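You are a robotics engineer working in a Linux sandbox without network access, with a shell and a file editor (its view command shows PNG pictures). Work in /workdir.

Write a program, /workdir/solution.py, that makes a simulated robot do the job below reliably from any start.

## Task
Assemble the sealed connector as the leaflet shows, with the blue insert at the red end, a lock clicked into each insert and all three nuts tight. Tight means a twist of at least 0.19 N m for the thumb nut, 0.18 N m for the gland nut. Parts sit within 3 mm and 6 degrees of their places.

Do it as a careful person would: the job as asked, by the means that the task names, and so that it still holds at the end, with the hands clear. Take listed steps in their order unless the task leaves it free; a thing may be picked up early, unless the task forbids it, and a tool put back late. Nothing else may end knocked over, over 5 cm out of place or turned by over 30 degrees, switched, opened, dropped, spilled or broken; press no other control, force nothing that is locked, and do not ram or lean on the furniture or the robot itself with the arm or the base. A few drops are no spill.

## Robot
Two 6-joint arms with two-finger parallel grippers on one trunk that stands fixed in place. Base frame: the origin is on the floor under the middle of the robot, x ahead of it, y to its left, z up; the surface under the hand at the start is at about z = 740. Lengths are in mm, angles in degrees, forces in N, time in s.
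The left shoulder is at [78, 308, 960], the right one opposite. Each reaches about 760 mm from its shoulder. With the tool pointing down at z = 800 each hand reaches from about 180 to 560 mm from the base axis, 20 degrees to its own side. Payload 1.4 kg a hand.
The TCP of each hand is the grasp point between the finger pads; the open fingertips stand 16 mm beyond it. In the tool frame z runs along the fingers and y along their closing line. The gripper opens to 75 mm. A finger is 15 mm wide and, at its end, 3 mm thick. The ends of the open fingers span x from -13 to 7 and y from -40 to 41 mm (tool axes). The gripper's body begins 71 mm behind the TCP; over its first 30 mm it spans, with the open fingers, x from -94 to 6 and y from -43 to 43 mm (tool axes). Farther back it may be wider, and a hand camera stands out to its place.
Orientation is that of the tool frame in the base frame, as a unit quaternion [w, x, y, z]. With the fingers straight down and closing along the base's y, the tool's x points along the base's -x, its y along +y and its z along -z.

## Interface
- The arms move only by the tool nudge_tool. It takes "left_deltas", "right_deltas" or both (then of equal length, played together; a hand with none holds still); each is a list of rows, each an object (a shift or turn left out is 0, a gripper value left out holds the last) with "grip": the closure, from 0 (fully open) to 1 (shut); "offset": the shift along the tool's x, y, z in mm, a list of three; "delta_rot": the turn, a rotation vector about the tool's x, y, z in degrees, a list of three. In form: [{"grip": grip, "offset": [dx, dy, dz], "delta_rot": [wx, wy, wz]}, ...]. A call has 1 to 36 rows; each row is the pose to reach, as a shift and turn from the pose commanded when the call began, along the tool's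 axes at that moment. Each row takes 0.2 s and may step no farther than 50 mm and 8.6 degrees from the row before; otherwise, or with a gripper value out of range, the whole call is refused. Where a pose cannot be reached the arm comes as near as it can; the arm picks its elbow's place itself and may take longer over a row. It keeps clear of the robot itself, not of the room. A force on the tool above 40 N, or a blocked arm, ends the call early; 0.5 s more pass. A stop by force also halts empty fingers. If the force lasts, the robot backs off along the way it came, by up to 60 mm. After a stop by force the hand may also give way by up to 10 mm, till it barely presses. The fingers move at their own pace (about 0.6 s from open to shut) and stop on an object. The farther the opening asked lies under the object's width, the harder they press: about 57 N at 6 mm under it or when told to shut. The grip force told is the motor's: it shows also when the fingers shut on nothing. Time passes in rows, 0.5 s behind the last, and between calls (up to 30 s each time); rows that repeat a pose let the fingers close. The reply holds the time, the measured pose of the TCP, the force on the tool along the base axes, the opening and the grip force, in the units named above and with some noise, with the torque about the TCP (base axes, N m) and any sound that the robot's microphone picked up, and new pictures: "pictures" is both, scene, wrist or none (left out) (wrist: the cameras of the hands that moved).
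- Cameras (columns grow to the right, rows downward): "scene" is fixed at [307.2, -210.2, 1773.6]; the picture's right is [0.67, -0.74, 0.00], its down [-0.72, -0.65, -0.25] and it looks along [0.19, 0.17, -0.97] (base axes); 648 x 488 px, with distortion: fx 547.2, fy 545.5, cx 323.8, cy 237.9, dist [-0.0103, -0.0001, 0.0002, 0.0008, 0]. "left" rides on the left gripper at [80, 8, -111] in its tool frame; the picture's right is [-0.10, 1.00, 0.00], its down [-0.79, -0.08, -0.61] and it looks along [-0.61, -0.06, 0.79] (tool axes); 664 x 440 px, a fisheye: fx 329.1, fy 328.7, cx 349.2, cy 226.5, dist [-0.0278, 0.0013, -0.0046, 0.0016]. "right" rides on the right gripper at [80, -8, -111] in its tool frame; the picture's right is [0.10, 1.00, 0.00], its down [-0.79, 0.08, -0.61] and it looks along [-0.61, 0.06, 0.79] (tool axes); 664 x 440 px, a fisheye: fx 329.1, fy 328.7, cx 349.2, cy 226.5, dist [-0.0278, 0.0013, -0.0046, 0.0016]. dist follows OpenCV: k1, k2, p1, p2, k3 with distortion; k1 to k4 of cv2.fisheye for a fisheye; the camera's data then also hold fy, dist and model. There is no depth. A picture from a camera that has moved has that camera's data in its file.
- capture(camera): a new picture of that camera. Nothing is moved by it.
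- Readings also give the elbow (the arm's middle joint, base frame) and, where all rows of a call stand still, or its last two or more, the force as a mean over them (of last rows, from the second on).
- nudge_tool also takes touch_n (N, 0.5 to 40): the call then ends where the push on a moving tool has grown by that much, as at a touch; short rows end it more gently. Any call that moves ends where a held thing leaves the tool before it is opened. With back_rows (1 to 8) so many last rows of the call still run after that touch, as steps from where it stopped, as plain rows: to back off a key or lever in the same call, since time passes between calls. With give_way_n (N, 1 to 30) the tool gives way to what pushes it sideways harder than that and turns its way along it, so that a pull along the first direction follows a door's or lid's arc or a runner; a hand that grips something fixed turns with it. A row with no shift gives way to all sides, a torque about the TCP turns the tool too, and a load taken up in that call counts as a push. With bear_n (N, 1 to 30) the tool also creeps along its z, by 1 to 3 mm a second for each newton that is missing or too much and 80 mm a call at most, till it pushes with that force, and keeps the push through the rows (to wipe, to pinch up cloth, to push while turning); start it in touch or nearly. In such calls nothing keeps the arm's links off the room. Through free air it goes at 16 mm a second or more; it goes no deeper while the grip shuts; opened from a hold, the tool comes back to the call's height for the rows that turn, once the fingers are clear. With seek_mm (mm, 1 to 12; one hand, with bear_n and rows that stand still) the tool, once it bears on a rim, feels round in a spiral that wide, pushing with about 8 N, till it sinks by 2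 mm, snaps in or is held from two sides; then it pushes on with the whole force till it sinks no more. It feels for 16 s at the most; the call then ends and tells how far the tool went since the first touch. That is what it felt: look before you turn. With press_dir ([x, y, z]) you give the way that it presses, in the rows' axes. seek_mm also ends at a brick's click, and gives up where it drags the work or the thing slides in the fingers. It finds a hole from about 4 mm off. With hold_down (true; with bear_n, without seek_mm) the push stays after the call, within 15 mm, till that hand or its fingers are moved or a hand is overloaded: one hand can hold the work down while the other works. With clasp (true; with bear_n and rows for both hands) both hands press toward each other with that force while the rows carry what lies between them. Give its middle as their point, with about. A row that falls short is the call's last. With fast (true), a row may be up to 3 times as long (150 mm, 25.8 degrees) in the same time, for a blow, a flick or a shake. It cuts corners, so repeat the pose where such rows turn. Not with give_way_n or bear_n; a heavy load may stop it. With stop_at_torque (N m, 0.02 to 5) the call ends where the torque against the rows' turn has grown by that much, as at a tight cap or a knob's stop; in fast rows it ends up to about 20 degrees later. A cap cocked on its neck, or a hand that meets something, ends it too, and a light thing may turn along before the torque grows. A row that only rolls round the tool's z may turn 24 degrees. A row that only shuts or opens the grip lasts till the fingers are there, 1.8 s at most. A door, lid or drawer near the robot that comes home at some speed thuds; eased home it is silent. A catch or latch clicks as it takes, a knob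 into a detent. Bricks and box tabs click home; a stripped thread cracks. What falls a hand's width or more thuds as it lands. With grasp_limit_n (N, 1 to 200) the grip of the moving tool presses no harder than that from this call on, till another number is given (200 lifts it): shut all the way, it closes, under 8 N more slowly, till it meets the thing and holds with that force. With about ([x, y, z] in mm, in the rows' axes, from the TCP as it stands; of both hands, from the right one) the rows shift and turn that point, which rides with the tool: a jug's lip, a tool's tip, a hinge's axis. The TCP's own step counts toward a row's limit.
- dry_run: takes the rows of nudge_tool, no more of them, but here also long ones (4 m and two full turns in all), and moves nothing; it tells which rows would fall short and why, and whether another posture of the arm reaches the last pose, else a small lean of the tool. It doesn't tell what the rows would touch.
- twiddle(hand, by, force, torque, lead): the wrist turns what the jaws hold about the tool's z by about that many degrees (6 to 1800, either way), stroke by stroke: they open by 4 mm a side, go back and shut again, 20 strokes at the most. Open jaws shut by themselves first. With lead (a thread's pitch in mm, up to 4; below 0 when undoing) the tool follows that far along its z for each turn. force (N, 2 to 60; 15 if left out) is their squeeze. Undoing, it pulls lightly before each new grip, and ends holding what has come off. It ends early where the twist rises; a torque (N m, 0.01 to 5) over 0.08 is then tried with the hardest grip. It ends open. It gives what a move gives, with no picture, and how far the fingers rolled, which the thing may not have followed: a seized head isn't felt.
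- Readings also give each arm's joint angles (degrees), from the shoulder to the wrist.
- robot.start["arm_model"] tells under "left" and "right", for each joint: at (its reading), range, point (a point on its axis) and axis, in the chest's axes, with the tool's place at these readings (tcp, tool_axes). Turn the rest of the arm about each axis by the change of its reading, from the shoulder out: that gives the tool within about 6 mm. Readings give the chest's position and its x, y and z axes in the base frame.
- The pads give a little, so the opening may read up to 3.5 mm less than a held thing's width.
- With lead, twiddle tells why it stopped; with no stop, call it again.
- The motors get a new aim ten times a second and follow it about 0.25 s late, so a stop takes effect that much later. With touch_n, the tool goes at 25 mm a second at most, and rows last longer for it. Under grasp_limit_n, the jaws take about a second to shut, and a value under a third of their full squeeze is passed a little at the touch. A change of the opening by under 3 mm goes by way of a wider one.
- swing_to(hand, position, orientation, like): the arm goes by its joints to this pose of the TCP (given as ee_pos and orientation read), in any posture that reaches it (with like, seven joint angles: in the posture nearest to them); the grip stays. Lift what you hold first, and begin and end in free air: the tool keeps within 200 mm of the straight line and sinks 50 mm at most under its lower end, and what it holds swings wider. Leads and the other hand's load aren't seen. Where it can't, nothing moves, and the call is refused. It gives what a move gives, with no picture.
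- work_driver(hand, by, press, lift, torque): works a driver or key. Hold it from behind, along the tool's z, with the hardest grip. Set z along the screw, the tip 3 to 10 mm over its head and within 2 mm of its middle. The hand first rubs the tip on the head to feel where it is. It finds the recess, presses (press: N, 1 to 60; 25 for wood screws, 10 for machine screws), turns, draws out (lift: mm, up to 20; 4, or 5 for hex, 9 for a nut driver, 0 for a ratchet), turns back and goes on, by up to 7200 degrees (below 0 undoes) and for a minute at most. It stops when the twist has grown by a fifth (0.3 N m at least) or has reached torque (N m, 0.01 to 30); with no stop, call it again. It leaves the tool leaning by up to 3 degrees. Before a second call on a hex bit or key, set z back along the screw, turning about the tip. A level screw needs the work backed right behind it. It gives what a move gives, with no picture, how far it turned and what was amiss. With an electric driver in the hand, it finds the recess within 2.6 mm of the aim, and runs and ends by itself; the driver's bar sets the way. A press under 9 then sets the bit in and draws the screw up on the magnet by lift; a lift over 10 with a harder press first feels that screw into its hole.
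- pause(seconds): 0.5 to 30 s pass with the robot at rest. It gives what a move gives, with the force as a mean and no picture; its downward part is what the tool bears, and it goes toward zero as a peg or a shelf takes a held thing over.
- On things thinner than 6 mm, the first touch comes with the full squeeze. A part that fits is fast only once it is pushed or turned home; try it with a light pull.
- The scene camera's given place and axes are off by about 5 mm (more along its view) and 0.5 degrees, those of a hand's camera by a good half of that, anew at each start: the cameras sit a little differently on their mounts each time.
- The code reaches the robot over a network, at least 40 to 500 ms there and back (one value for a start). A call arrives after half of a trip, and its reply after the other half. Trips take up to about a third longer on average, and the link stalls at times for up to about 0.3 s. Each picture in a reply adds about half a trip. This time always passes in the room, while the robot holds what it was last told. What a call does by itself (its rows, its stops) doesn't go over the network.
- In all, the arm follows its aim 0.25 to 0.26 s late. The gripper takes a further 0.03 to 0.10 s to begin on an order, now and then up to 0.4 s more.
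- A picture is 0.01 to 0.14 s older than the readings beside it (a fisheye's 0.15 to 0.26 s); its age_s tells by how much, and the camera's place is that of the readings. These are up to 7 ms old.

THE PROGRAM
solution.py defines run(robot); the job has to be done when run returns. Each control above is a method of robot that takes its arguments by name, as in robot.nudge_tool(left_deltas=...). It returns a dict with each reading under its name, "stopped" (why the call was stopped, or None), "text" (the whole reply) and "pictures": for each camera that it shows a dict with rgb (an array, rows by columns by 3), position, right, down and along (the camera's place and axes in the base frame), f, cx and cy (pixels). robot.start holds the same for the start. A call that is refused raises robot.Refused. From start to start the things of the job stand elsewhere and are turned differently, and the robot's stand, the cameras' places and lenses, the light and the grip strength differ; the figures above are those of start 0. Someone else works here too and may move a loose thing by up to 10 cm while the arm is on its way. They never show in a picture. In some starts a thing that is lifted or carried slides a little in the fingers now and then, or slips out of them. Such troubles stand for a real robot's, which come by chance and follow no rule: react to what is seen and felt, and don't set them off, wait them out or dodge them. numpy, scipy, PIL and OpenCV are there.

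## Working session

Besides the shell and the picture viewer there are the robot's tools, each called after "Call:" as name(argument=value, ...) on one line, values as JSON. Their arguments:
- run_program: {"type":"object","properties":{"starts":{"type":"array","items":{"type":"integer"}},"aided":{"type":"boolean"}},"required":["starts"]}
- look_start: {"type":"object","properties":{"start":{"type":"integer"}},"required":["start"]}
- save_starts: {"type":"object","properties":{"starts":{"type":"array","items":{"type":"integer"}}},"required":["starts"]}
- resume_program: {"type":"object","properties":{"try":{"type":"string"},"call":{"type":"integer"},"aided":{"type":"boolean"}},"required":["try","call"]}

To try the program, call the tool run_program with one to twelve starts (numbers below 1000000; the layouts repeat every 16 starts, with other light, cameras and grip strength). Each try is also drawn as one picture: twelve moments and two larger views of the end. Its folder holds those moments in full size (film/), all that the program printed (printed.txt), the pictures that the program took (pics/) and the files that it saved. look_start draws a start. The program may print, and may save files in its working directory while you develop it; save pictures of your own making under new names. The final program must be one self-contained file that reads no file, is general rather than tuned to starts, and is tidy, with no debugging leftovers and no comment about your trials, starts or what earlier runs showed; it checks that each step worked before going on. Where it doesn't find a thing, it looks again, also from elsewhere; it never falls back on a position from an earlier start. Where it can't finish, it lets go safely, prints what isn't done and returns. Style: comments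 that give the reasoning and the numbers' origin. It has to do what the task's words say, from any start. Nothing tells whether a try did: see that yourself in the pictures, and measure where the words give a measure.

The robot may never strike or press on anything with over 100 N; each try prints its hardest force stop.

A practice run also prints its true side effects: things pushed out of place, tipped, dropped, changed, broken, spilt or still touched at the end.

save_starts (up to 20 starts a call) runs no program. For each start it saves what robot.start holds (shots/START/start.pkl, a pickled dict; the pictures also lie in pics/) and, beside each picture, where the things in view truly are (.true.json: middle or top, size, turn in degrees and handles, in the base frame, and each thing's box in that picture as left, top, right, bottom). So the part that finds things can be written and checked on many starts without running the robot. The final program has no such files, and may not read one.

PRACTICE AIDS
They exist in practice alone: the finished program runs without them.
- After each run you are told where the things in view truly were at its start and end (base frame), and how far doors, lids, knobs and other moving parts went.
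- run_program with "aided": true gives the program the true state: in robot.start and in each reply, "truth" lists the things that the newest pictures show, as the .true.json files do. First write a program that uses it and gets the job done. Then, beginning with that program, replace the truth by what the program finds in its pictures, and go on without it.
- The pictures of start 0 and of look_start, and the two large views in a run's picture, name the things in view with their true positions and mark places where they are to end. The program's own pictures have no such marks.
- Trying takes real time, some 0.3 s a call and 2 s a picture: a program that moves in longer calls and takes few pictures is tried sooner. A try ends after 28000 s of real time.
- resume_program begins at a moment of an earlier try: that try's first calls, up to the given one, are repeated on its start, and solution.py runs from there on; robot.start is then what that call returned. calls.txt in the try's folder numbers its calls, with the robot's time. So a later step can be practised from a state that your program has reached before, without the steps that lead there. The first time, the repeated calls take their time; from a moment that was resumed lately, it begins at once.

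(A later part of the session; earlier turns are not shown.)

```bash
cd /workdir; cat src/g_find.py src/h_plan.py
```

```text
# ---------------------------------------------------------------- finding
# The table within the arms' reach, as a grid of cells.
CORNER, CELL, CELLS = np.array([130.0, -560.0]), 2.0, (330, 560)
GROUND = np.dstack([*(np.indices(CELLS) * CELL + CORNER[:, None, None]), np.full(CELLS, TABLE)])
# Merits: other things stay under the first, a part taken the wrong way up mostly under the
# second in a close picture, and always under the third.
SURE, CLEAR, CERTAIN = 0.55, 0.72, 0.85


class Part:
    def __init__(self, kind, pose):
        self.kind, self.pose, self.doubted = kind, pose, False

    @property
    def shape(self):
        return self.kind.shape.at(self.pose)

    @property
    def lowest(self):
        return apply(self.pose, self.kind.shape.corners)[:, 2].min()

    @property
    def middle(self):
        return apply(self.pose, self.kind.middle)


def together(parts):
    return sum((part.shape.body() for part in parts), Shape())


def room(blocked):
    """For each cell, the distance to the nearest blocked one."""
    return cv2.distanceTransform((~blocked).astype(np.uint8), cv2.DIST_L2, 5) * CELL


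def table_colour(views):
    """Most of what lies between the two arms is bare table; the brighter half of it is the lit part."""
    points = GROUND[85:235:5, 180:380:5].reshape(-1, 3)
    colours = np.vstack([lookup(view.image, view.project(points))[view.shows(points)] for view in views])
    return np.median(colours[colours[:, 1] >= np.median(colours[:, 1])], 0)


def stain(views, tint, height, others):
    """For each cell, the share of the pictures that show that tint at that height over it."""
    total, weight = np.zeros(CELLS), np.full(CELLS, 1e-9)
    for view in views:
        image = np.where(view.blind | view.cover(others, 2), np.nan, view.coloured(tint))
        values = lookup(image.astype(np.float32), view.project(GROUND + [0, 0, height]))
        near = np.isfinite(values) / np.square(GROUND - view.eye).sum(2)
        total, weight = total + near * np.nan_to_num(values), weight + near
    return (total / weight).astype(np.float32)


def table_top(views):
    """The cells of the table, which stands square to the robot.

    Only near by are its edges set off against the floor; the wall farther out has its colour.
    """
    def span(shares):   # the stretch that holds most above a share of one third
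        total = np.r_[0, np.cumsum(shares - 1 / 3)]
        end = np.argmax(total - np.minimum.accumulate(total))
        return slice(np.argmin(total[:end + 1]), end)

    bare, top = stain(views, BARE, 0, Shape())[:185] > 0.7, np.zeros(CELLS, bool)
    top[span(bare[:, 180:330].mean(1)).start:, span(bare[70:].mean(0))] = True
    return room(~top) > 8   # nothing would stay on the very edge


def patches(plan, top, shape, count):
    """The poses on the table at which a shape's footprint best matches the patches of a plan."""
    reach = math.ceil(np.abs(shape.corners[:, :2]).max() * 1.2 / CELL) + 5
    best, yaws = np.zeros(CELLS, np.float32), np.zeros(CELLS)
    for yaw in range(0, 180, 5 if reach > 30 else 30):
        tread = np.zeros((2 * reach + 1,) * 2, np.uint8)
        for _, corners in shape.at(turn(0, 0, yaw)).solids:
            outline = ((corners[:, 1::-1] / CELL + reach) * 16).astype(np.int32)
            cv2.fillConvexPoly(tread, cv2.convexHull(outline), 1, shift=4)
        border = cv2.dilate(tread, disc(4)) - tread
        match = top * cv2.filter2D(plan, -1, tread / tread.sum() - 0.8 * border / border.sum())
        best, yaws = np.maximum(best, match), np.where(match > best, yaw, yaws)
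    poses = []
    while len(poses) < count and best.max() > 0.15:
        i, j = np.unravel_index(best.argmax(), CELLS)
        poses.append(on_table(*GROUND[i, j, :2], yaws[i, j]))
        cv2.circle(best, (int(j), int(i)), 2 * reach // 3, 0, -1)
    return poses


def overlap(view, kind, pose, others):
    """How well a part at that pose fills the patch of its colour there, from 0 to 1."""
    shape, seen = kind.shape.at(pose), ~(view.blind | view.cover(others, 2))
    inside, colour = view.cover(shape), view.coloured(kind.tint)
    border = view.cover(shape, 6) & ~view.cover(shape, 2)
    return (colour[inside & seen].sum() / max((inside & seen).sum(), 1)
            - colour[border & seen].sum() / max((border & seen).sum(), 1))


def examine(view, kind, guess, others, doubt=3.0, turned=False):
    """The best fit of a part near guess, and its merit. turned: the guess at its heading is poor."""
    large, lies = kind.size.max() > 60, quarters(guess) == 1
    tilt = 6 if kind.perch and large else doubt / 4   # the gasket may lie aslant on its holder
    yaw = 0.1 if kind.turns == ROUND and not lies else 45 if turned and not large else 3 + 2 * turned
    slide = doubt * (1 + 1.5 * (large and turned))
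    spread = [slide, slide, doubt + kind.perch / 2 * turned, tilt, tilt, yaw]
    middle = shift(*apply(guess, kind.middle))
    fits = [locate(view, kind.shape, middle @ turn(0, 0, flip) @ inv(middle) @ guess, spread, others=others)
            for flip in ((0, 180) if turned and (lies or kind.tint is MIXED) else (0,))]
    trust = 1 if kind is THUMB_NUT and not turned else 0.4   # from near by, its steel mirrors the hand
    return max(((fit.score * min(1, trust + overlap(view, kind, fit.pose, others)), fit.pose) for fit in fits),
               key=lambda pair: pair[0])


def triangulate(kind, trials):
    """One pose from several (merit, pose, view): each is good to 1.5 mm across its ray, 8 along it."""
    trials = sorted(trials, key=lambda trial: -trial[0])
    pose, weights, pull = trials[0][1], np.zeros((3, 3)), np.zeros(3)
    for merit, other, view in trials:
        middle = apply(other, kind.middle)
        ray = (middle - view.eye) / norm(middle - view.eye)
        if merit > trials[0][0] - 0.25 and norm(middle - apply(pose, kind.middle)) < 15:
            weight = np.eye(3) / 1.5 ** 2 - np.outer(ray, ray) * (1 / 1.5 ** 2 - 1 / 8 ** 2)
            weights, pull = weights + weight, pull + weight @ middle
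    return shift(*np.linalg.solve(weights, pull) - apply(pose, kind.middle)) @ pose


def clearest(views, shape, others):
    """The pictures that show most of a shape, the one that shows it largest first."""
    corners = shape.corners
    points = np.vstack([corners, (corners + corners.mean(0)) / 2])
    shares = [view.shows(points, others).mean() for view in views]
    worth = [share ** 3 / norm(view.eye - corners.mean(0)) for share, view in zip(shares, views)]
    return [views[i] for i in np.argsort(worth)[::-1] if shares[i] > 0.6]


def search(views, kind, others, top=True, count=1, doubt=3.0, fallen=False):
    """(merit, part) for each likely part of a kind, best first: patches of its colour, then their edges."""
    found = []
    for rank, rest in enumerate(kind.rests if fallen else kind.rests[:kind.usual]):
        perch = kind.perch * (lean(rest) == 0)
        rest = raised(rest, perch / 2)
        shape = kind.shape.at(rest)
        plan = stain(views, kind.tint, 0.6 * shape.corners[:, 2].max(), others)
        for guess in patches(plan, top, shape, count + 4):
            if any(merit > CERTAIN and norm(part.middle[:2] - guess[:2, 3]) < 20 for merit, part in found):
                continue
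            trials = [(*examine(view, kind, guess @ rest, others, doubt, turned=True), view)
                      for view in clearest(views, shape.at(guess), others)[:3]]
            if trials:
                part = Part(kind, triangulate(kind, trials))
                afloat = abs(part.pose[2, 3] - TABLE - rest[2, 3]) - perch / 2 - 1.3 * doubt
                merit = np.mean(sorted(trial[0] for trial in trials)[-2:]) - 0.025 * np.clip(afloat, 0, 12)
                found.append((merit - 0.04 * (rank >= kind.usual), part))
            if sum(merit > CERTAIN for merit, _ in apart(found)) >= count:
                return apart(found)
    return apart(found)


def apart(found):
    """Of finds that share a place, the best."""
    kept = []
    for merit, part in sorted(found, key=lambda pair: -pair[0]):
        if all(norm(part.middle - other.middle) > 18 for _, other in kept):
            kept.append((merit, part))
    return kept


def carve(views, others):
    """How high unknown things stand over each cell: all space but that through which bare table shows.

    With the light glancing off it, wood can pass for table; so one picture in four has to agree.
    """
    ground, levels = GROUND[::2, ::2], np.arange(2, 60, 4)
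    votes = np.zeros(levels.shape + ground.shape[:2] + (2,), int)
    for view in views:
        bare = view.coloured(BARE) > 0
        known = view.blind | view.cover(others, 7)
        marks = np.dstack([cv2.erode((bare & ~view.blind).astype(np.uint8), disc(2)), ~bare & ~known])
        for i, level in enumerate(levels):
            votes[i] += lookup(marks, view.project(ground + [0, 0, level])) > 0
    height = 4.0 * np.cumprod(votes[..., 1] > 3 * votes[..., 0], 0).sum(0)
    height = np.kron(height, np.ones((2, 2))).astype(np.float32)
    return cv2.dilate(cv2.erode(height, np.ones((3, 3))), np.ones((5, 5)))


def face_red_end(shell, views):
    """The shell's edges are the same either way round; its red end is to be the one at -x."""
    def redness(pose):
        end = apply(pose, [(-82, y, 2) for y in range(-24, 25, 4)])
        return sum(lookup(cv2.dilate(view.coloured(RED), disc(2)), view.project(end))[view.shows(end)].sum()
                   for view in views)
    shell.pose = max(shell.pose, shell.pose @ turn(0, 0, 180), key=redness)


def glimpses(views):
    """Before calibration pictures disagree by centimetres, so each is searched for the shell alone."""
    return [(*pair, view) for view in views for pair in search([view], SHELL, Shape(), doubt=6)[:1]]


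def lacking(kind, parts):
    return sum(needed is kind for needed, _ in STEPS) - sum(part.kind is kind for part in parts)


def take_stock(arms, views):
    """The shell, the loose parts and the table. The shell calibrates the arms; each part refines that."""
    found = sorted((glimpse for glimpse in glimpses(views) if glimpse[0] > SURE), key=lambda g: -g[0])
    found = [glimpse for glimpse in found if gap(glimpse[1].pose, found[0][1].pose)[0] < 70]
    if len(found) < 3:
        raise Setback("the shell was not found")
    shell = Part(SHELL, on_table(*found[0][1].pose[:2, 3], heading(found[0][1].pose)))
    sightings, parts = [], []
    for _, part, view in found:
        pose = part.pose @ turn(0, 0, 180 * (gap(part.pose, shell.pose)[1] > 90))
        sightings.append(Sighting(view, shell, Fit([view], SHELL.shape, pose, [5, 5, 5, 3, 3, 3])))
    calibrate(arms, sightings)
    top = table_top(views)
    kinds = [HOOD] + INSERTS + [GLAND_NUT, GASKET, THUMB_NUT, LOCK]   # the plainest first
    for enough, kind in itertools.product((CLEAR, SURE), kinds):   # doubtful ones when the rest is known
        count, others = lacking(kind, parts), together([shell] + parts)
        if not count:
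            continue
        new = search(views, kind, others, top, count)
        log('FOUND', kind.name, [(round(m, 2), *p.pose[:3, 3].round().tolist(), round(lean(p.pose))) for m, p in new[:count + 1]])  # DBG
        new = [part for merit, part in new[:count] if merit > enough]
        for part in new:
            for view in clearest(views, part.shape, others)[:6 * (lean(part.pose) < 4 and not kind.perch)]:
                fit = locate(view, kind.shape, part.pose, [3, 3, 3, 0.7, 0.7, 1.5], others=others)
                sightings += [Sighting(view, part, fit)] * (fit.score > 0.65)
        parts += new
        calibrate(arms, sightings, 3)
    face_red_end(shell, views)
    return shell, parts, top


# ---------------------------------------------------------------- planning
FINGER_SKIN = {side: np.vstack([shape.corners, Shape(shape.solids[:1]).skin(4),
                                Shape(shape.solids[1:]).skin(10)]) for side, shape in FINGER.items()}
PALM_SKIN = (PALM + CAMERA).skin(12)
TIPS = FINGER[1].corners[FINGER[1].corners[:, 2] > 0]
# What meets the table first when the hand leans. The camera's size is a guess, so it gets 5 mm more.
HEELS = np.vstack([corner for corner in fingers(FULL_OPENING).corners if corner[2] < 0]
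                  + [CAMERA.corners + [3.5, 0, 3.5]])
HOVER = 45.0   # from this far above a grip the camera sees the whole part past the fingers
STEEP = -0.49   # the tool leans by 60 degrees at most, or the camera would meet the table


def hand_skin(opening):
    return np.vstack([skin + [0, side * opening / 2, 0] for side, skin in FINGER_SKIN.items()] + [PALM_SKIN])


def cells(points):
    index = ((points[..., :2] - CORNER) / CELL).round().astype(int)
    return tuple(np.moveaxis(np.clip(index, 0, np.array(CELLS) - 1), -1, 0))


def heights(shape):
    height = np.zeros(CELLS, np.float32)
    for _, corners in shape.solids:
        layer = np.zeros_like(height)
        outline = ((corners[:, :2] - CORNER)[:, ::-1] * 16 / CELL).astype(np.int32)
        cv2.fillConvexPoly(layer, cv2.convexHull(outline), float(corners[:, 2].max() - TABLE), shift=4)
        height = np.maximum(height, layer)
    return height


class Relief:
    """How high things stand over the table. Nothing overhangs, so whatever is clear of the relief
    can also be reached from straight above."""

    MARGINS, WEIGHTS = (2, 4, 8, 14), np.array([2.0, 0.4, 0.08, 0.02])

    def __init__(self, height):
        self.grown = np.stack([cv2.dilate(height, disc(int(margin / CELL))) for margin in self.MARGINS], -1)

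    def depth(self, points, headroom=0.0):
        """How deep the points dip into the relief when that is widened by each of the margins."""
        top = self.grown[cells(points)]
        return np.maximum((top > 0) * (top + headroom + TABLE - points[:, 2:]), 0).max(0)

    def crowding(self, points):
        return np.minimum(self.depth(points), 12) @ self.WEIGHTS

    def hindrance(self, part, grip):
        """The crowding of a grip, and how far things reach into the camera's view of the part before it."""
        T = part.pose @ grip.pose
        top = part.middle * [1, 1, 2] - [0, 0, part.lowest]
        sight = np.linspace(top, apply(raised(T, HOVER), CAMERA.corners.mean(0) + [30, 0, 0]), 30)
        return self.crowding(apply(T, grip.skin)) + min(self.depth(sight)[0], 12)


class Grip:
    """A way to hold a part: the tool's pose in the part's frame, and its angle to the part's axis."""

    def __init__(self, pose, width, pitch, rank):
        self.pose, self.width, self.pitch, self.rank = pose, width, pitch, rank
        self.opening = min(FULL_OPENING, width + 14)   # 7 mm a side: twice what a close look errs by
        self.skin = hand_skin(self.opening)


def grips(part):
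    """The ways to take a part as it lies: from above, with the closing line about level."""
    kind, ground = part.kind, min(part.lowest, TABLE + 8) + 0.7
    holds = [(shift(*pad) @ turn(0, 0, yaw), width) for yaw, width, pad in kind.holds]
    if quarters(part.pose) == 1:   # one that lies may also be taken from end to end
        holds.append((shift(*kind.middle) @ turn(90, 0, 0), kind.size[2]))
    for rank, (pad, width) in enumerate(holds):
        for flip, angle in itertools.product((0, 180), range(-180, 180, 5)):
            G = pad @ frame(downward(flip, angle)) @ shift(*-PAD)
            T, pitch = part.pose @ G, round(180 - lean(G))
            if T[2, 2] > STEEP or abs(T[2, 1]) > 0.4:
                continue
            if not quarters(part.pose):
                T = part.pose @ raised(G, max(0, kind.floor - apply(G, TIPS)[:, 2].min()))
            T = raised(T, max(0, ground - apply(T, TIPS)[:, 2].min()))
            G = inv(part.pose) @ T
            if clears(T) and kind.shape.distance(apply(G, PALM_SKIN)).min() > 4:
                yield Grip(G, width, pitch, rank / len(holds) * (kind.turns != ROUND))


def clears(T):
    return T[2, 2] <= STEEP and apply(T, HEELS)[:, 2].min() > TABLE + 3


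def stances(kind, quarter):
    """The poses over the origin in which a part stands (0), lies (1) or is upside down (2)."""
    return [rest for rest in kind.rests if quarters(rest) == quarter]


def lands(T):
    """Whether a part that the hand at T sets down reaches the table before the hand does."""
    return clears(T) and apply(T, TIPS)[:, 2].min() > TABLE - 1


def raises(grip, kind, quarter):
    """Whether a part can be set down a quarter turn nearer to upright with that grip."""
    return any(lands(raised(rest, TABLE) @ turn(0, 0, yaw) @ grip.pose)
               for rest in stances(kind, quarter - 1) for yaw in kind.turns)


def strain(arm, T, lift):
    """What it costs an arm to come down to T from lift above it; infinite where it can't."""
    slack = arm.slack(T) if clears(T) else 0
    slack = min(slack, arm.slack(raised(T, lift))) if slack >= 4 else 0
    return 25 / slack + ((180 - lean(T)) / 30) ** 2 if slack >= 4 else math.inf


Move = collections.namedtuple("Move", "cost arm grip goal")


def cheapest(picks, goals, surcharge):
    """The best pairing of a pick (cost, arm, grip) with one of that arm's goals (cost, pose).

    Both come cheapest first, so that most pairs need no look.
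    """
    best = Move(math.inf, None, None, None)
    for cost, arm, grip in picks:
        for extra, goal in goals[arm]:
            if cost + extra >= best.cost:
                break
            total = cost + extra + strain(arm, goal @ grip.pose, 70)
            if total < best.cost:
                best = min(best, Move(total + surcharge(grip, goal), arm, grip, goal), key=lambda m: m.cost)
    return best
```

```bash
cd /workdir; cat src/i_look.py src/j_carry.py src/z_dbg.py
```

```text
# ---------------------------------------------------------------- looking round
SIGHT = np.array([-0.33, 0.0, 0.94])   # in the tool frame: the middle of what the fingers leave in view


class Bench:
    """What is known of the table and the things on it, and the looking that keeps it known."""

    def __init__(self, robot):
        self.arms = [Arm(robot, side) for side in ("left", "right")]
        self.shell, self.parts, self.hold = None, [], None
        self.clutter = np.zeros(CELLS, np.float32)
        self.top, self.home, self.main, self.parked = None, None, None, set()
        self.failed, self.chance = [], np.random.default_rng(0)

    def things(self, *but):
        held = self.hold and self.hold.part
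        return [part for part in [self.shell] + self.parts if part not in (None, held, *but)]

    def relief(self, *but):
        return Relief(np.maximum(heights(together(self.things(*but))), self.clutter))

    def block(self, shape, height):
        """Note that something of that height stands where the shape does."""
        self.clutter = np.maximum(self.clutter, np.float32(height * (heights(shape) > 0)))

    def load(self, arm):
        """What the hand holds, in its own frame."""
        hold = self.hold
        return hold.part.kind.shape.at(hold.pose) if hold and hold.arm is arm else Shape()

    def travel(self, arm, T, **options):
        for other in set(self.arms) - {arm}:
            self.park(other)
        self.parked.discard(arm)
        self.fly(arm, T, **options)

    def park(self, arm):
        """Beside the robot, out of the other arm's way."""
        if arm not in self.parked:
            self.fly(arm, frame(downward(0), (270, -430 * arm.sign, 985)))
            self.parked.add(arm)

    def fly(self, arm, T, **options):
        """Up, across and down. Lifts fall some 6 mm short and loads sag, hence the wide headroom."""
        points = hand_skin(max(arm.opening, options.get("opening", 0)))
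        points, relief = np.vstack([points, self.load(arm).skin(10)]), self.relief()

        def over(P, height):
            P = raised(P, max(0, TABLE + height - apply(P, points)[:, 2].min()))
            return P if arm.slack(P) > 2 else arm.within_reach(P)

        for height in (35, 55, 80, 115, 140):
            A, B = over(arm.pose, height), over(T, height)
            poses = arm.arc(A, B, 15)
            way = np.vstack([apply(P, points) for P in poses])
            if (not relief.depth(way, 28).any() and way[:, 2].min() > TABLE + 20
                    and min(map(arm.slack, poses)) > 0):
                break
        arm.aim = arm.reading
        if not arm.follow(arm.arc(arm.pose, A, 25) + [A] + arm.arc(A, B) + [B] + arm.arc(B, T, 25), **options):
            raise Setback(f"the {arm.side} arm was stopped on its way")

    def look(self, arm, point, distance=290, yaw=0, roll=0):
        """A list with a picture of a point, from as steeply above as the arm can; empty if it can't."""
        bearing, load = math.degrees(math.atan2(*(point - arm.base)[1::-1])), self.load(arm)
        points = np.vstack([hand_skin(FULL_OPENING), load.skin(10)])
        for pitch in range(-10, 50, 5):
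            R = rot(0, 0, bearing) @ rot(0, -pitch, 0) @ rot(roll, 0, 0) @ downward(yaw)
            sight, T = R @ SIGHT, frame(R, point - R @ (arm.mount[:3, 3] + distance * SIGHT))
            lift = max(0, TABLE + STUD_TOP + 25 - apply(T, points)[:, 2].min())
            T = shift(*sight * lift / min(sight[2], -0.3)) @ T
            if arm.slack(T) > 10:
                self.travel(arm, T, look=True, **{} if load.solids else {"opening": FULL_OPENING})
                view = arm.picture()
                view.load = load
                view.place()
                return [view]
        return []

    def sweep(self, arm, distance=290):
        """Pictures of the arm's half of the table, never twice from quite the same places."""
        spots = np.array([(320, 230), (310, 60), (440, 50), (440, 230), (560, 220), (560, 60)])
        return [view for x, y in spots + self.chance.uniform(-15, 15, spots.shape)
                for view in self.look(arm, np.array([x, -y * arm.sign, TABLE]), distance)]

    def circle(self, arm, point):
        """Pictures of a point in postures that differ enough to tell the arm's errors apart."""
        return [view for yaw, roll in ((-75, 0), (0, 22), (0, -22), (75, 0))
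                for view in self.look(arm, point, 240, yaw, roll)]

    def survey(self):
        """Calibrate the arms and find everything."""
        self.shell, self.parts, views = None, [], []
        for arm in self.arms:
            own = self.sweep(arm)
            find_mount(arm, own)
            arm.table_colour = table_colour(own)
            views += own
        guess = max(glimpses(views), key=lambda glimpse: glimpse[0], default=None)
        if guess:
            views += [view for arm in self.arms[::-1] for view in self.circle(arm, guess[1].pose[:3, 3])]
        self.shell, self.parts, self.top = take_stock(self.arms, views)
        self.home, self.clutter = self.shell.pose[:3, 3], carve(views, together(self.things()))
        for kind in dict(STEPS):   # what is missed now could be knocked over later
            if lacking(kind, self.parts):
                with contextlib.suppress(Setback):
                    self.parts.append(self.hunt(kind))
        # The arm on the side of the hood and nuts does the fitting.
        late = [part.middle for part in self.parts if part.kind in dict(COVERS + NUTS)]
        self.main = min(self.arms, key=lambda arm: sum(norm(place - arm.base) for place in late))

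    def hunt(self, kind, near=None, *but):
        """Look for a part that is not where it was or was never seen: round about, then everywhere."""
        def rounds():
            if near is not None:
                arm = min(self.arms, key=lambda arm: norm(near - arm.base) - 120 * (arm not in self.parked))
                spot = np.r_[near[:2], TABLE]
                yield [view for yaw in (-70, 0, 70) for view in self.look(arm, spot, 250, yaw)], SURE + 0.1
                yield self.look(arm, spot, 330) + self.look(arm, spot, 220, 0, 25), SURE + 0.1
            yield [view for arm in self.arms for view in self.sweep(arm, self.chance.uniform(230, 290))], SURE

        views = []
        for more, enough in rounds():
            views += more
            found = search(views, kind, together(self.things(*but)), self.top, fallen=True) if views else []
            log('HUNT', kind.name, [(round(m, 2), *p.pose[:3, 3].round().tolist(), round(lean(p.pose))) for m, p in found[:3]])  # DBG
            if found and found[0][0] > enough:
                part = found[0][1]
                if kind.name == SHELL.name:
                    face_red_end(part, views)
                self.clutter[room(heights(part.shape) > 0) < 6] = 0
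                return part
        raise Setback(f"no {kind.name} was found")

    def find_again(self, part):
        try:
            part.pose, part.doubted = self.hunt(part.kind, part.middle, part).pose, True
        except Setback:
            self.parts = [other for other in self.parts if other is not part]
            raise


# ---------------------------------------------------------------- picking and placing
# With the tool upright an arm reaches 470 mm from its first axis; some of that is kept in hand.
NEAREST, HANDY, FARTHEST = 280.0, 420.0, 450.0
FOREMOST = STAND[0] + 140   # the camera stands out by 94 mm, and farther when the hand leans
GANGWAY = 10.0   # least room round a part that is set down
BERTH = 32.0   # more between a nut and the shell, for the finished connector reaches up to the palm


def berth(a, b):
    return BERTH * any(one.name == SHELL.name and other in dict(NUTS) for one, other in ((a, b), (b, a)))


def bear(arm, T, force, sink=0.0, most=20.0):
    """Aim ever deeper under T till the hand pushes with that force. Returns how deep."""
    while arm.force[2] < force and sink < most:
        sink += 3 if force > 8 else 1.5
        if not arm.follow([raised(T, -sink)] * 2):
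            break
    return sink


def scattered(spots, costs):
    """The indices of the cheapest spots, one to a 40 mm square: the hand needs room there too."""
    order = np.argsort(costs)
    firsts = np.unique(spots[order, :2] // 40, axis=0, return_index=True)[1]
    return order[np.sort(firsts)[:24]]


class Hold:
    """A part in a hand; pose is the part's in the tool frame."""

    def __init__(self, arm, part, grip, pose):
        self.arm, self.part, self.grip, self.pose = arm, part, grip, pose

    def tool(self, place):
        return place @ inv(self.pose)

    @property
    def place(self):
        return self.arm.pose @ self.pose

    @property
    def firm(self):
        return abs(self.arm.opening - self.grip.width + 1.5) < 3.5   # the pads give by up to 3.5 mm


class Carrier(Bench):
    """Moves parts about the table."""

    def radius(self, points, arm=None):
        return np.linalg.norm(points[..., :2] - (arm or self.main).base[:2], axis=-1)

    def ill_luck(self, T):
        """A tool pose that has failed before is tried again only if there is nothing better."""
        return 6 * sum(np.less(gap(T, failed), (15, 25)).all() for failed in self.failed)

    def remoteness(self, points):
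        """By how far points miss the zone in which the main arm works freely with the tool upright."""
        radii = self.radius(points)
        return np.maximum.reduce([0 * radii, radii - HANDY, NEAREST - radii, FOREMOST - points[..., 0]])

    def hardship(self, part, *but):
        return min((pick[0] for pick in self.picks(part, *but)), default=math.inf)

    def picks(self, part, *but):
        """All the ways to take a part, as (cost, arm, grip), cheapest first."""
        relief, picks = self.relief(part, *but), []
        for grip in grips(part):
            T = part.pose @ grip.pose
            cost = grip.rank + relief.hindrance(part, grip) + self.ill_luck(T)
            picks += [(cost + strain(arm, T, HOVER), arm, grip) for arm in self.arms]
        return sorted((pick for pick in picks if pick[0] < math.inf), key=lambda pick: pick[0])

    def sites(self, part, quarter, keep_clear):
        """For each arm, where it might set a part down in easy reach of the main arm, as (cost, pose).

        The shell may claim the place of loose parts, at the cost of moving them aside first.
        Where a part is left lying, what the next grip on it costs counts too.
        """
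        kind, relief = part.kind, self.relief(part)
        anchors = [(x, 0, 0) for x in STUDS] if part is self.shell else [(0, 0, 0)]
        fixed, rooms = room((self.clutter > 0) | (room(~self.top) < 4)), []
        for other in self.things(part) + list(keep_clear):
            free = room(heights(other.shape) > 0) - berth(kind, other.kind)
            if part is self.shell and other not in keep_clear:
                rooms.append((3 + other.kind.size.max() / 10 + self.hardship(other), free))
            else:
                fixed = np.minimum(fixed, free)
        rooms.append((math.inf, fixed))
        spots = GROUND[::5, ::5][fixed[::5, ::5] > GANGWAY]
        goals = {arm: [] for arm in self.arms}
        for rest in stances(kind, quarter):
            next_grips = [grip for grip in grips(Part(kind, raised(rest, TABLE))) if raises(grip, kind, quarter)]
            for T in (turn(0, 0, yaw) @ rest for yaw in ROUND):
                tread = cells(spots[:, None] + np.unique(apply(T, kind.tread) // 5 * [5, 5, 0] + 2.5, axis=0))
                remote = self.remoteness(spots[:, None] + apply(T, anchors))
                cost = ((remote / 12) ** 2 + 99 * (remote > FARTHEST - HANDY - 5)).sum(1)
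                for price, free in rooms:
                    clear = free[tread].min(1)
                    cost += np.where(clear < GANGWAY, price, np.maximum(0, 30 - clear) / 8)
                for arm in self.arms:
                    total = cost + (np.maximum(0, self.radius(spots, arm) - FARTHEST) / 40) ** 2
                    for i in scattered(spots, total):
                        goal = shift(*spots[i]) @ T
                        ahead = self.access(Part(kind, goal), next_grips, relief) if quarter else 0
                        goals[arm] += [(total[i] + ahead, goal @ turn(0, 0, yaw))
                                       for yaw in (kind.turns if quarter else [0])]
        return {arm: sorted(goals[arm], key=lambda goal: goal[0]) for arm in self.arms}

    def access(self, part, choice, relief):
        efforts = [(min(strain(arm, part.pose @ grip.pose, HOVER) for arm in self.arms), grip) for grip in choice]
        return min((effort + relief.hindrance(part, grip) for effort, grip in efforts if effort < math.inf),
                   default=math.inf)

    def staging(self, part, picks, keep_clear=()):
        """The cheapest way to set a part down where the main arm can take it.

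        The hand leans by 45 degrees either way, so one that has fallen over comes up by a quarter
        turn a move. Where it lies too badly for that, it is first laid down elsewhere.
        """
        relief, quarter = self.relief(part), quarters(part.pose)

        def surcharge(grip, goal):
            T = goal @ grip.pose
            return relief.crowding(apply(T, grip.skin)) + self.ill_luck(T) if lands(T) else math.inf

        def best(choice, quarter):
            return cheapest(choice[:80], self.sites(part, quarter, keep_clear), surcharge)

        if not quarter:
            return best(picks, 0)
        steep = [pick for pick in picks if raises(pick[2], part.kind, quarter)]
        move = best(steep, quarter - 1)
        effort = steep[0][0] if move.cost < math.inf else math.inf
        if effort > 12:
            other = best(picks, quarter)
            if other.cost + 5 < effort:
                return other
        return move

    def pick(self, part, move):
        """Take a part. Returns False, the part's place brought up to date, if it lay elsewhere."""
        if move.cost == math.inf:
            raise Setback(f"neither hand can move the {part.kind.name}")
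        arm, grip = move.arm, move.grip
        log('PICK', part.kind.name, arm.side, 'cost', round(move.cost, 1), 'pitch', grip.pitch, 'w', grip.width, 'at', part.pose[:3, 3].round(), round(lean(part.pose)), 'to', move.goal[:3, 3].round(), round(heading(move.goal)))  # DBG
        self.failed.append(part.pose @ grip.pose)
        self.travel(arm, raised(part.pose @ grip.pose, HOVER), opening=grip.opening, look=True)
        self.failed.pop()
        before, grounded = part.pose, quarters(part.pose) or part.lowest < TABLE + 4
        if not self.confirm(part, arm.picture()) or np.greater(gap(before, part.pose), (10, 10)).any():
            return False
        T = part.pose @ grip.pose
        self.failed.append(T)
        down = arm.line(raised(T, 24)) and arm.line(raised(T, 6), pace=9) and arm.line(T, pace=3, rest=1)
        if grounded and apply(T, TIPS)[:, 2].min() < part.lowest + 2:   # the tips feel for the table
            bear(arm, T, 3, most=6)
            T = raised(T, np.clip(arm.pose[2, 3] - T[2, 3], -5, 5))
        miss = untwist(inv(T) @ arm.pose)
        hold = Hold(arm, part, grip, shift(-miss[0], 0, -miss[2]) @ inv(grip.pose))
        if down and norm(miss[:3]) < 5:
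            arm.stay(1, opening=0)
            arm.stay(2)
        if not hold.firm:
            arm.stay(1, opening=grip.opening)
            arm.line(raised(arm.pose, HOVER))
            part.pose = raised(part.pose, before[2, 3] - part.pose[2, 3])   # the rest was this posture's sag
            raise Setback(f"the fingers did not close on the {part.kind.name}")
        self.failed.pop()
        self.hold = hold
        if part.kind.perch and not grounded:   # its holder stays
            self.block(part.shape, part.pose[2, 3] - TABLE)
        arm.line(raised(arm.pose, 30), pace=10, look=True)
        self.watch(arm.picture(), 0.1)
        return True

    def confirm(self, part, view):
        """Whether a close picture shows the part about where it was; if not, it is hunted for."""
        merit, pose = examine(view, part.kind, part.pose, together(self.things(part)))
        log('CONFIRM', part.kind.name, round(merit, 2), untwist(inv(part.pose) @ pose).round(1), truth(view, part))  # DBG
        there = merit > (SURE if part.doubted or part is self.shell else CLEAR)
        if there:
            part.pose, part.doubted = pose, False
        else:
            self.find_again(part)
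        return there

    def watch(self, view, lead=0.3):
        """Measure how the held part sits in the fingers: it may have slid, or be gone.

        Seen end on, a part shows its tilt poorly. So a slide counts only if it fits better by
        lead, which has to be more where the edges of the shell lie behind it.
        """
        hold = self.hold
        shape, guess, axes = hold.part.kind.shape, view.hand @ hold.pose, view.hand[:3, :3]
        still = locate(view, shape, guess, [1.2, 0.7, 1.2, 0.7, 1.2, 0.7], axes)
        slid = locate(view, shape, guess, [3, 1, 3, 1, 6, 1], axes)
        fit = slid if slid.score > still.score + lead else still
        log('HAND', round(still.score, 2), round(slid.score, 2), fit.seen, (apply(inv(view.hand) @ fit.pose, fit.pivot) - apply(hold.pose, fit.pivot)).round(1), rotvec(inv(view.hand) @ fit.pose @ inv(hold.pose)).round(1), hold.arm.opening)  # DBG
        if not hold.firm or fit.score < 0.4:
            raise Setback(f"the {hold.part.kind.name} has slipped")
        hold.pose = inv(view.hand) @ fit.pose

    def put(self, goal):
        hold, arm = self.hold, self.hold.arm
        self.failed.append(hold.tool(goal))
        self.travel(arm, hold.tool(raised(goal, 40)), look=True)
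        self.watch(arm.picture())
        free = all(arm.line(hold.tool(raised(goal, height)), pace) and hold.place[2, 3] < goal[2, 3] + height + 4.5
                   for height, pace in ((22, 9), (10, 6), (5, 3)))
        if free:   # the table's height is known to some 3 mm; the soft joints take up the rest
            arm.follow([hold.tool(raised(goal, z)) for z in (3, 1.5, 0, -1.5, -3, -3)])
            bear(arm, hold.tool(goal), 5, 3, 9)
        if not free or hold.place[2, 3] > goal[2, 3] + 4:
            self.block(hold.part.kind.shape.at(goal), 45)
            raise Setback(f"the place for the {hold.part.kind.name} is not free")
        hold.part.pose = shift(*(hold.place - goal)[:2, 3], 0) @ goal
        log('PUT', untwist(inv(goal) @ hold.place).round(1), arm.force.round(1))  # DBG
        self.failed.pop()
        self.confirm(hold.part, self.release(HOVER))

    def release(self, lift):
        """Take the push off first, or the hand would spring forward as it opens. Returns a picture."""
        arm, grip = self.hold.arm, self.hold.grip
        arm.follow([arm.pose] * 2)
        arm.stay(1, opening=grip.opening)
        self.hold = None
        arm.line(raised(arm.pose, lift), pace=12, look=True)
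        return arm.picture()

    def stage(self, part, keep_clear=()):
        move = self.staging(part, self.picks(part), keep_clear)
        if self.pick(part, move):
            self.put(move.goal)

    def bring_shell(self):
        """The shell goes where it stands level and the main arm can work on it with the tool upright."""
        shell = self.shell
        for _ in range(12):
            if lean(shell.pose) > 2.5:
                self.block(shell.shape, 1)
            elif self.remoteness(apply(shell.pose, [(x, 0, 0) for x in STUDS])).max() < FARTHEST - HANDY:
                return
            move = self.staging(shell, self.picks(shell))
            if move.cost < math.inf:
                site = Part(SHELL, move.goal)
                free = room(heights(site.shape) > 0)
                in_the_way = [part for part in self.parts if free[heights(part.shape) > 0].min()
                              < GANGWAY + berth(SHELL, part.kind) - 2 * CELL]
                if in_the_way:
                    self.stage(min(in_the_way, key=self.hardship), [site])
                    continue
            if self.pick(shell, move):
                self.put(move.goal)
                self.home = shell.pose[:3, 3]
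        raise Setback("the shell could not be brought into reach")

    def free_hand(self):
        """After a setback: set down what is still held, or find what was dropped."""
        hold = self.hold
        if hold and not hold.firm:
            self.hold, hold.part.pose = None, hold.place
            self.find_again(hold.part)
        elif hold:
            grip = Grip(inv(hold.pose), hold.grip.width, hold.grip.pitch, 0)
            move = self.staging(hold.part, [(0, hold.arm, grip)])
            if move.cost == math.inf:
                raise Setback(f"there is no place for the {hold.part.kind.name}")
            self.put(move.goal)
import pickle, time, traceback, os
_out = open('out.txt', 'w') if not os.environ.get('OFFLINE') else None
_t0 = time.time(); _views = []; _calls = [0]
np.set_printoptions(suppress=True, linewidth=200)
def log(*a):
    print(f'[{_calls[0]}]', *a, file=_out, flush=True)
_plain = ('_ee_pos', '_orientation', '_wrist_force', '_ft_torque', '_grip_width', '_gripper_force', '_joint angles', '_elbow', 'chest ', 'time_s', 'mean force', 'joints allow')
def extra(r):
    return ' | '.join(l[:330] for l in r['text'].split('\n') if not any(k in l.split(':')[0] for k in _plain))
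def keep(view, arm):
    d = dict(view.data); d['rgb'] = cv2.imencode('.png', d['rgb'])[1]
    log('view', len(_views))
    _views.append(1)
    with open('views.pkl', 'ab') as f:
        pickle.dump(dict(data=d, side=arm.side, reading=arm.reading, opening=arm.opening, errors=arm.errors.copy(), mount=arm.mount.copy(), truth=arm.robot.truth, call=_calls[0]), f)
class Spy:
    def __init__(s, r):
        s.r = r; s.start = r.start; s.Refused = r.Refused; s.truth = r.start.get('truth')
        pickle.dump(r.start, open('start.pkl', 'wb'))
    def __getattr__(s, n):
        def f(**k):
            _calls[0] += 1
            r = getattr(s.r, n)(**k)
            s.truth = r.get('truth', s.truth)
            return r
        return f

def truth(view, part):
    T = [t for t in view.arm.robot.truth or [] if part.kind.name.split()[0] in t['name'] and (part.kind.name != 'gasket' or t['name'] == 'gasket')]
    if not T: return ''
    t = min(T, key=lambda t: norm(np.array(t['centre']) - part.middle))
    return f"TRUE {t['centre']} yaw {t['yaw']} tilt {t['tilt']} foot {t['foot_top_z'][0]}"
```

```bash
cd /workdir; cat src/e_view.py src/f_calib.py
```

```text
# ---------------------------------------------------------------- seeing

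def camera_frame(data):
    u, _, v = np.linalg.svd(np.array([data["right"], data["down"], data["along"]], float).T)
    return frame(u @ v, data["position"])


def lookup(image, uv):
    uv = np.ascontiguousarray(uv, np.float32)
    flat = uv.reshape(-1, uv.shape[-2], 2) if uv.ndim > 2 else uv[None]
    values = cv2.remap(image, flat, None, cv2.INTER_LINEAR, borderMode=cv2.BORDER_REPLICATE)
    return values.reshape(uv.shape[:-1] + image.shape[2:])


def disc(radius):
    return cv2.getStructuringElement(cv2.MORPH_ELLIPSE, (2 * radius + 1,) * 2)


class View:
    """A picture of a hand's fisheye camera, with the place that it was taken from."""

    def __init__(self, data, arm):
        self.data, self.arm, self.reading = data, arm, arm.reading
        self.opening, self.load = arm.opening, Shape()
        self.focal = np.array([data["f"], data["fy"]])
        self.centre = np.array([data["cx"], data["cy"]])
        self.lens = np.r_[1.0, data["dist"]][::-1]
        self.image = cv2.GaussianBlur(data["rgb"].astype(np.float32), (0, 0), 0.7)
        self.size = np.array(self.image.shape[1::-1])
        self.play = np.zeros(6)   # what the arm's error model leaves unexplained in this one view
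        self.place()

    def place(self):
        self.hand = self.arm.true_pose(self.reading) @ twist(self.play)
        self.camera = self.hand @ self.arm.mount
        self.eye = self.camera[:3, 3]
        self.gripper = (fingers(self.opening) + PALM + self.load).at(self.hand)

    def project(self, points):
        local = (points - self.eye) @ self.camera[:3, :3]
        r = np.hypot(local[..., 0], local[..., 1]) + 1e-9
        angle = np.minimum(np.arctan2(r, local[..., 2]), 1.5)
        bent = angle * np.polyval(self.lens, angle * angle)
        return local[..., :2] * (bent / r)[..., None] * self.focal + self.centre

    def rays(self, uv):
        m = (np.asarray(uv, float) - self.centre) / self.focal
        bent = np.hypot(m[..., 0], m[..., 1]) + 1e-9
        angle = bent
        for _ in range(4):
            angle = bent / np.polyval(self.lens, angle * angle)
        local = np.concatenate([m * (np.sin(angle) / bent)[..., None], np.cos(angle)[..., None]], -1)
        return local @ self.camera[:3, :3].T

    def on_plane(self, uv, z):
        rays = self.rays(uv)
        return self.eye + rays * ((z - self.eye[2]) / np.minimum(rays[..., 2:], -0.05))

    def framed(self, uv, border=3):
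        """Inside the picture and inside the lens's circle, which is about 345 px in radius."""
        inside = (uv > border).all(-1) & (uv < self.size - 1 - border).all(-1)
        return inside & (np.linalg.norm(uv - self.centre, axis=-1) < 335)

    def shows(self, points, others=Shape(), margin=1.0):
        seen = self.framed(self.project(points)) & ~self.gripper.hides(points, self.eye, margin)
        return seen & ~others.hides(points, self.eye, 0.5)

    def cover(self, shape, margin=0):
        """The pixels that a shape fills. The lens bends edges, so points along them are drawn too."""
        mask = np.zeros(self.image.shape[:2], np.uint8)
        for _, corners in shape.solids:
            points = [corners + share * (corners[:, None] - corners) for share in (0.25, 0.5)]
            uv = self.project(np.reshape(points, (-1, 3)))
            cv2.fillConvexPoly(mask, cv2.convexHull((uv * 16).astype(np.int32)), 1, shift=4)
        return cv2.dilate(mask, disc(margin)) > 0

    def blind(self):
        return self.cover(self.gripper, 4) | ~self.framed(self.pixels)

    @property
    def pixels(self):
        return np.dstack(np.meshgrid(*map(np.arange, self.size)))

    def light(self):
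        """Log of each colour's brightness, as against the lit table."""
        return np.log((cv2.GaussianBlur(self.image, (0, 0), 0.9) + 8) / (self.arm.table_colour + 8))

    def tints(self):
        """Log of red and of blue over green, as against the table near by: free of cast and shade.

        Each pass takes in more of the table, whose tint drifts smoothly, but crosses no step in tint.
        """
        tints = (self.light[..., ::2] - self.light[..., 1:2]).astype(np.float32)
        plain = (self.light[..., 1] > SHADE) & (np.abs(tints.sum(2)) < 0.15) & ~self.blind
        for limit in (0.05, 0.05, 0.04, 0.04, 0.03):
            table = np.float32(plain & (np.abs(cv2.blur(tints, (5, 5)) @ [-1, 1]) < limit))[..., None]
            share = cv2.blur(table, (121, 121))[..., None]
            tints -= cv2.blur(tints * table, (121, 121)) / (share + 0.02)
        return tints

    def coloured(self, tint):
        """How much each pixel looks like a thing of that tint, from 0 to 1."""
        blue, plain = self.tints @ [-1, 1], np.abs(self.tints.sum(2)) < 0.3
        if tint is GREY:   # grey and white are bluer than the table by 0.05 to 0.3, blue is by 1.1
            return np.float32(np.clip(blue / 0.04 - 0.6, 0, 1) * (plain & (blue < 0.6)))
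        if tint is BARE:   # shade next to red or brown things is warmer by up to 0.2
            return np.float32(plain & (blue > -0.2) & (blue < 0.045) & (self.light[..., 1] > SHADE))
        if tint is MIXED:
            return 1 - self.coloured(BARE)
        along = self.tints @ tint / norm(tint)
        across = np.abs(self.tints @ (tint[1], -tint[0])) / norm(tint)
        return ((along > 0.55 * norm(tint)) & (across < 0.33 * along)).astype(np.float32)

    def normals(self, points, tangents):
        uv = self.project(points)
        along = self.project(points + 0.1 * tangents) - uv
        along /= np.linalg.norm(along, axis=-1, keepdims=True) + 1e-12
        return uv, along[..., ::-1] * [1, -1]

    def find_edges(self, uv, normals, window):
        """For each point, how far along its normal the likeliest edge lies (px), and its contrast."""
        steps = np.arange(-window - 1, window + 1.01, 0.5)
        along = normals[:, ::-1] * [1, -1]
        strip = sum(lookup(self.image, (uv + side * along)[:, None] + steps[:, None] * normals[:, None])
                    for side in (-1.3, 0.0, 1.3)) / 3
        slope = np.linalg.norm(strip[:, 2:] - strip[:, :-2], axis=2)
        contrast = slope / np.sqrt(strip[:, 1:-1].mean(2) + 10)   # grain grows with the root of the light
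        steps = steps[2:-2]
        peak = (slope[:, 1:-1] >= slope[:, :-2]) & (slope[:, 1:-1] > slope[:, 2:])
        merit = peak * np.minimum(contrast[:, 1:-1], 1.5) * np.exp(-0.5 * (steps / (0.6 * window)) ** 2)
        best, rows = merit.argmax(1), np.arange(len(uv))
        a, b, c = (slope[rows, best + i] for i in range(3))
        offset = steps[best] + np.clip(0.25 * (a - c) / np.minimum(a - 2 * b + c, -1e-6), -0.5, 0.5)
        return offset, contrast[rows, best + 1] * peak[rows, best]

    def crests(self):
        """The picture's edges, thinned and made alike in strength, as vectors at twice their angle.

        Doubling the angle drops the sign of the contrast, which depends on what lies behind a part.
        """
        gx, gy = (cv2.Sobel(self.image, -1, *order) / 8 for order in ((1, 0), (0, 1)))
        field = np.dstack([(gx * gx - gy * gy).sum(2), 2 * (gx * gy).sum(2)])
        size, angle = cv2.cartToPolar(field[..., 0], field[..., 1])
        pixels, normal = self.pixels, np.dstack([np.cos(angle / 2), np.sin(angle / 2)])
        crest = (size >= lookup(size, pixels + normal)) & (size >= lookup(size, pixels - normal))
        trust = np.clip(np.sqrt(size / (self.image.mean(2) + 10)) / FAINT - 0.8, 0, 1) * crest
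        return 3 * cv2.GaussianBlur(field * (trust / (size + 1e-6))[..., None], (0, 0), 1.2)

    def votes(self, shape, pose, moves, others=Shape()):
        """About what share of a shape's edges lies on the picture's, for each shift of its pose."""
        points, tangents = shape.edges(apply(inv(pose), self.eye))
        points, tangents = apply(pose, points), tangents @ pose[:3, :3].T
        seen = np.flatnonzero(self.shows(points, others))
        seen = seen[::1 + len(seen) // 150]
        if len(seen) < 8:
            return np.zeros(len(moves))
        c, s = self.normals(points[seen], tangents[seen])[1].T
        found = lookup(self.crests, self.project(points[seen] + moves[:, None]))
        return (found[..., 0] * (c * c - s * s) + found[..., 1] * 2 * c * s).mean(1)


FAINT = 0.25   # the least contrast that stands out of the grain
SHADE = -1.0   # log of the brightness of the table's deepest shade


class Fit:
    """The pose at which a shape's edges lie on those of one or more pictures.

    spread: how far the pose may lie from prior (mm and degrees, along and about axes).
    score: the share of the visible edges that was found; seen: how many points were visible.
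    """

    def __init__(self, views, shape, pose, spread, prior=None, axes=np.eye(3), others=Shape(),
                 windows=(5, 3.5, 2.5, 2, 1.5), margin=1.0):
        prior = pose if prior is None else prior
        stiff = np.diag(1 / np.array(spread, float) ** 2)
        pivot = shape.corners.mean(0) if shape.solids else shape.points.mean(0)
        for window in windows:
            centre = apply(pose, pivot)
            rows, misses, strength = [np.zeros((0, 6))], [np.zeros(0)], [np.zeros(0)]
            for view in views:
                points, tangents = shape.edges(apply(inv(pose), view.eye))
                points, tangents = apply(pose, points), tangents @ pose[:3, :3].T
                seen = view.shows(points, others, margin) if margin else view.framed(view.project(points))
                if not seen.any():
                    continue
                points = points[seen]
                uv, normals = view.normals(points, tangents[seen])
                slope = np.stack([((view.project(points + 0.05 * axis) - uv) * normals).sum(1) / 0.05
                                  for axis in axes.T], 1)
                rows.append(np.c_[slope, np.radians(np.cross((points - centre) @ axes, slope))])
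                miss, contrast = view.find_edges(uv, normals, window)
                misses.append(miss)
                strength.append(contrast)
            J, miss, contrast = np.vstack(rows), np.concatenate(misses), np.concatenate(strength)
            back = np.r_[(apply(prior, pivot) - centre) @ axes,
                         rotvec(prior[:3, :3] @ pose[:3, :3].T) @ axes]
            # Neighbouring samples err together, so each counts as if it were good to 1 px only.
            trust = np.clip(contrast / FAINT - 0.8, 0, 1)
            step = np.zeros(6)
            for _ in range(5):
                weight = trust / (1 + ((miss - J @ step) / (0.3 * window)) ** 2)
                self.information = J.T @ (J * weight[:, None])
                step = np.linalg.solve(self.information + stiff, J.T @ (weight * miss) + stiff @ back)
            pose = shift(*centre + axes @ step[:3]) @ frame(rot(axes @ step[3:])) @ shift(*-centre) @ pose
        self.pose, self.pivot, self.seen = pose, pivot, len(miss)
        self.pull = J.T @ (weight * (miss - J @ step))
        self.score = float((trust * (np.abs(miss - J @ step) < 0.8)).sum()) / max(self.seen, 12)
        self.doubt = np.sqrt(np.linalg.inv(self.information + stiff).diagonal())


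def lattice(reach, step, axes=np.eye(3)):
    """Shifts on a grid, as far as reach along each of the axes."""
    ticks = [np.arange(-(limit // step), limit // step + 1) * step for limit in reach]
    return np.array(list(itertools.product(*ticks))) @ axes.T


def likeliest(view, shape, poses, moves, others=Shape(), count=4):
    """The few best of all the poses under all the shifts, no two of them alike."""
    votes = np.array([view.votes(shape, pose, moves, others) for pose in poses])
    corners, chosen = shape.corners, []
    for index in np.argsort(-votes, axis=None)[:40 * count]:
        pose = shift(*moves[index % len(moves)]) @ poses[index // len(moves)]
        uv = view.project(apply(pose, corners))
        if all(np.linalg.norm(uv - other, axis=1).mean() > 3.5 for _, other in chosen):
            chosen.append((pose, uv))
            if len(chosen) == count:
                break
    return [pose for pose, _ in chosen]


def locate(view, shape, prior, spread, axes=np.eye(3), others=Shape()):
    """Like Fit, but searching first: a fit alone can settle on the far side of a thin wall.

    The search leaves range and tilt to the fit, so a poor result is searched from once more.
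    """
    spread, pose, best = np.array(spread, float), prior, None
    for _ in range(3):
        centre = apply(pose, shape.corners.mean(0))
        step = norm(centre - view.eye) / 150   # about 2 px
        notch = math.degrees(3 * step / np.ptp(shape.corners, axis=0).max())
        wide = spread[3:] == spread[3:].max()
        poses = [shift(*centre) @ turn(*angles) @ shift(*-centre) @ pose
                 for angles in lattice(2 * spread[3:] * wide, notch, axes)]
        sight = np.abs((centre - view.eye) @ axes)   # a shift along the line of sight hardly shows
        moves = lattice(2.5 * spread[:3] * (sight < sight.max()), step, axes)
        fit = max((Fit([view], shape, guess, spread, prior, axes, others)
                   for guess in likeliest(view, shape, poses, moves, others)), key=lambda fit: fit.score)
        if best and fit.score < best.score + 0.03:
            return max(best, fit, key=lambda fit: fit.score)
        best, pose = fit, fit.pose
        if not 0.33 < fit.score < 0.78:
            break
    return best


# ---------------------------------------------------------------- calibration
# How large each of an arm's errors tends to be: the wrist joints carry the task's "2 to 6 degrees".
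ERROR_SPREAD = np.array([0.7, 0.8, 0.8, 3.5, 1.5, 2.5] + [12.0] * 3 + [1.5] * 3 + [0.2] * 3)
PLAY_SPREAD = np.array([0.7] * 3 + [0.15] * 3)
FLAT = np.array([300, 300, 0.2, 0.1, 0.1, 90])   # a thing on the table can only slide and turn


def find_mount(arm, views):
    """The camera sits up to 7 mm off its given place; the outline of the open fingers shows where."""
    for view in views:
        view.camera, view.eye = arm.mount, arm.mount[:3, 3]
    spread, home = [4, 4, 4, 0.3, 0.3, 0.3], np.eye(4)
    trials = [Fit(views[:2], FINGER_OUTLINE, shift(x, 0, z), spread, home, windows=(9, 6, 4, 2), margin=0)
              for x, z in ((0, 0), (5, -5), (-5, 5), (4, 4), (-4, -4))]
    best = max(trials, key=lambda fit: fit.score).pose
    fit = Fit(views, FINGER_OUTLINE, best, spread, home, windows=(3, 2, 1.5), margin=0)
    arm.mount = inv(fit.pose) @ arm.mount
    for view in views:
        view.place()
    return fit.score


class Sighting:
    """What one picture says about a part, in the camera's frame so that it outlasts a calibration."""

    def __init__(self, view, part, fit):
        axes = np.kron(np.eye(2), view.camera[:3, :3])
        self.view, self.part, self.pivot = view, part, fit.pivot
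        self.pose = inv(view.camera) @ fit.pose
        self.information, self.pull = axes.T @ fit.information @ axes, axes.T @ fit.pull

    def miss(self):
        pose = inv(self.view.camera) @ self.part.pose
        return np.r_[apply(pose, self.pivot) - apply(self.pose, self.pivot),
                     rotvec(pose[:3, :3] @ self.pose[:3, :3].T)]


def leverage(view):
    """How the hand shifts (at the base's origin) and turns with each error of the arm and the play."""
    arm, errors, columns = view.arm, view.arm.errors, []
    q = arm.inverse(view.reading)[0]
    for change in np.eye(21) * 1e-3:
        arm.correct(errors + change[:15])
        columns.append(untwist(arm.place_of(q) @ twist(view.play + change[15:]) @ inv(view.hand)) * 1e3)
    arm.correct(errors)
    return np.array(columns).T


def calibrate(arms, sightings, rounds=5):
    """Bundle adjustment of the arms' errors, each view's play and the poses of parts on the table."""
    views = list(dict.fromkeys(s.view for s in sightings))
    pivots = {s.part: s.pivot for s in sightings}
    unknown = {**dict.fromkeys(arms, ERROR_SPREAD), **dict.fromkeys(views, PLAY_SPREAD),
               **dict.fromkeys(pivots, FLAT)}
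    ends = np.cumsum([len(spread) for spread in unknown.values()])
    index = {key: np.arange(end - len(unknown[key]), end) for key, end in zip(unknown, ends)}
    stiff = 1 / np.concatenate(list(unknown.values())) ** 2
    for count in range(rounds):
        drift = [np.r_[0, 0, part.pose[2, 3] - TABLE, np.degrees(np.cross([0, 0, 1], part.pose[:3, 2]))]
                 for part in pivots]
        H = np.diag(stiff)
        b = -stiff * np.concatenate([arm.errors for arm in arms] + [view.play for view in views] + drift)
        levers = {view: leverage(view) for view in views}
        for s in sightings:
            lever, miss = levers[s.view], s.miss()
            swing = np.radians(np.cross(lever[3:].T, apply(s.part.pose, s.pivot))).T
            J = np.kron(np.eye(2), s.view.camera[:3, :3].T) @ np.c_[-np.r_[lever[:3] + swing, lever[3:]], np.eye(6)]
            # A false sighting loses its say; one that misses by 1 px all over counts half.
            weight = 0.5 / (1 + (count > 0) * (miss @ s.information @ miss) / 60)
            at = np.r_[index[s.view.arm], index[s.view], index[s.part]]
            H[np.ix_(at, at)] += weight * J.T @ s.information @ J
            b[at] += weight * J.T @ (s.pull - s.information @ miss)
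        step = np.linalg.solve(H, b)
        for arm in arms:
            arm.correct(arm.errors + step[index[arm]])
        for view in views:
            view.play = view.play + step[index[view]]
            view.place()
        for part, pivot in pivots.items():
            centre = apply(part.pose, pivot)
            part.pose = shift(*centre) @ twist(step[index[part]]) @ shift(*-centre) @ part.pose
```

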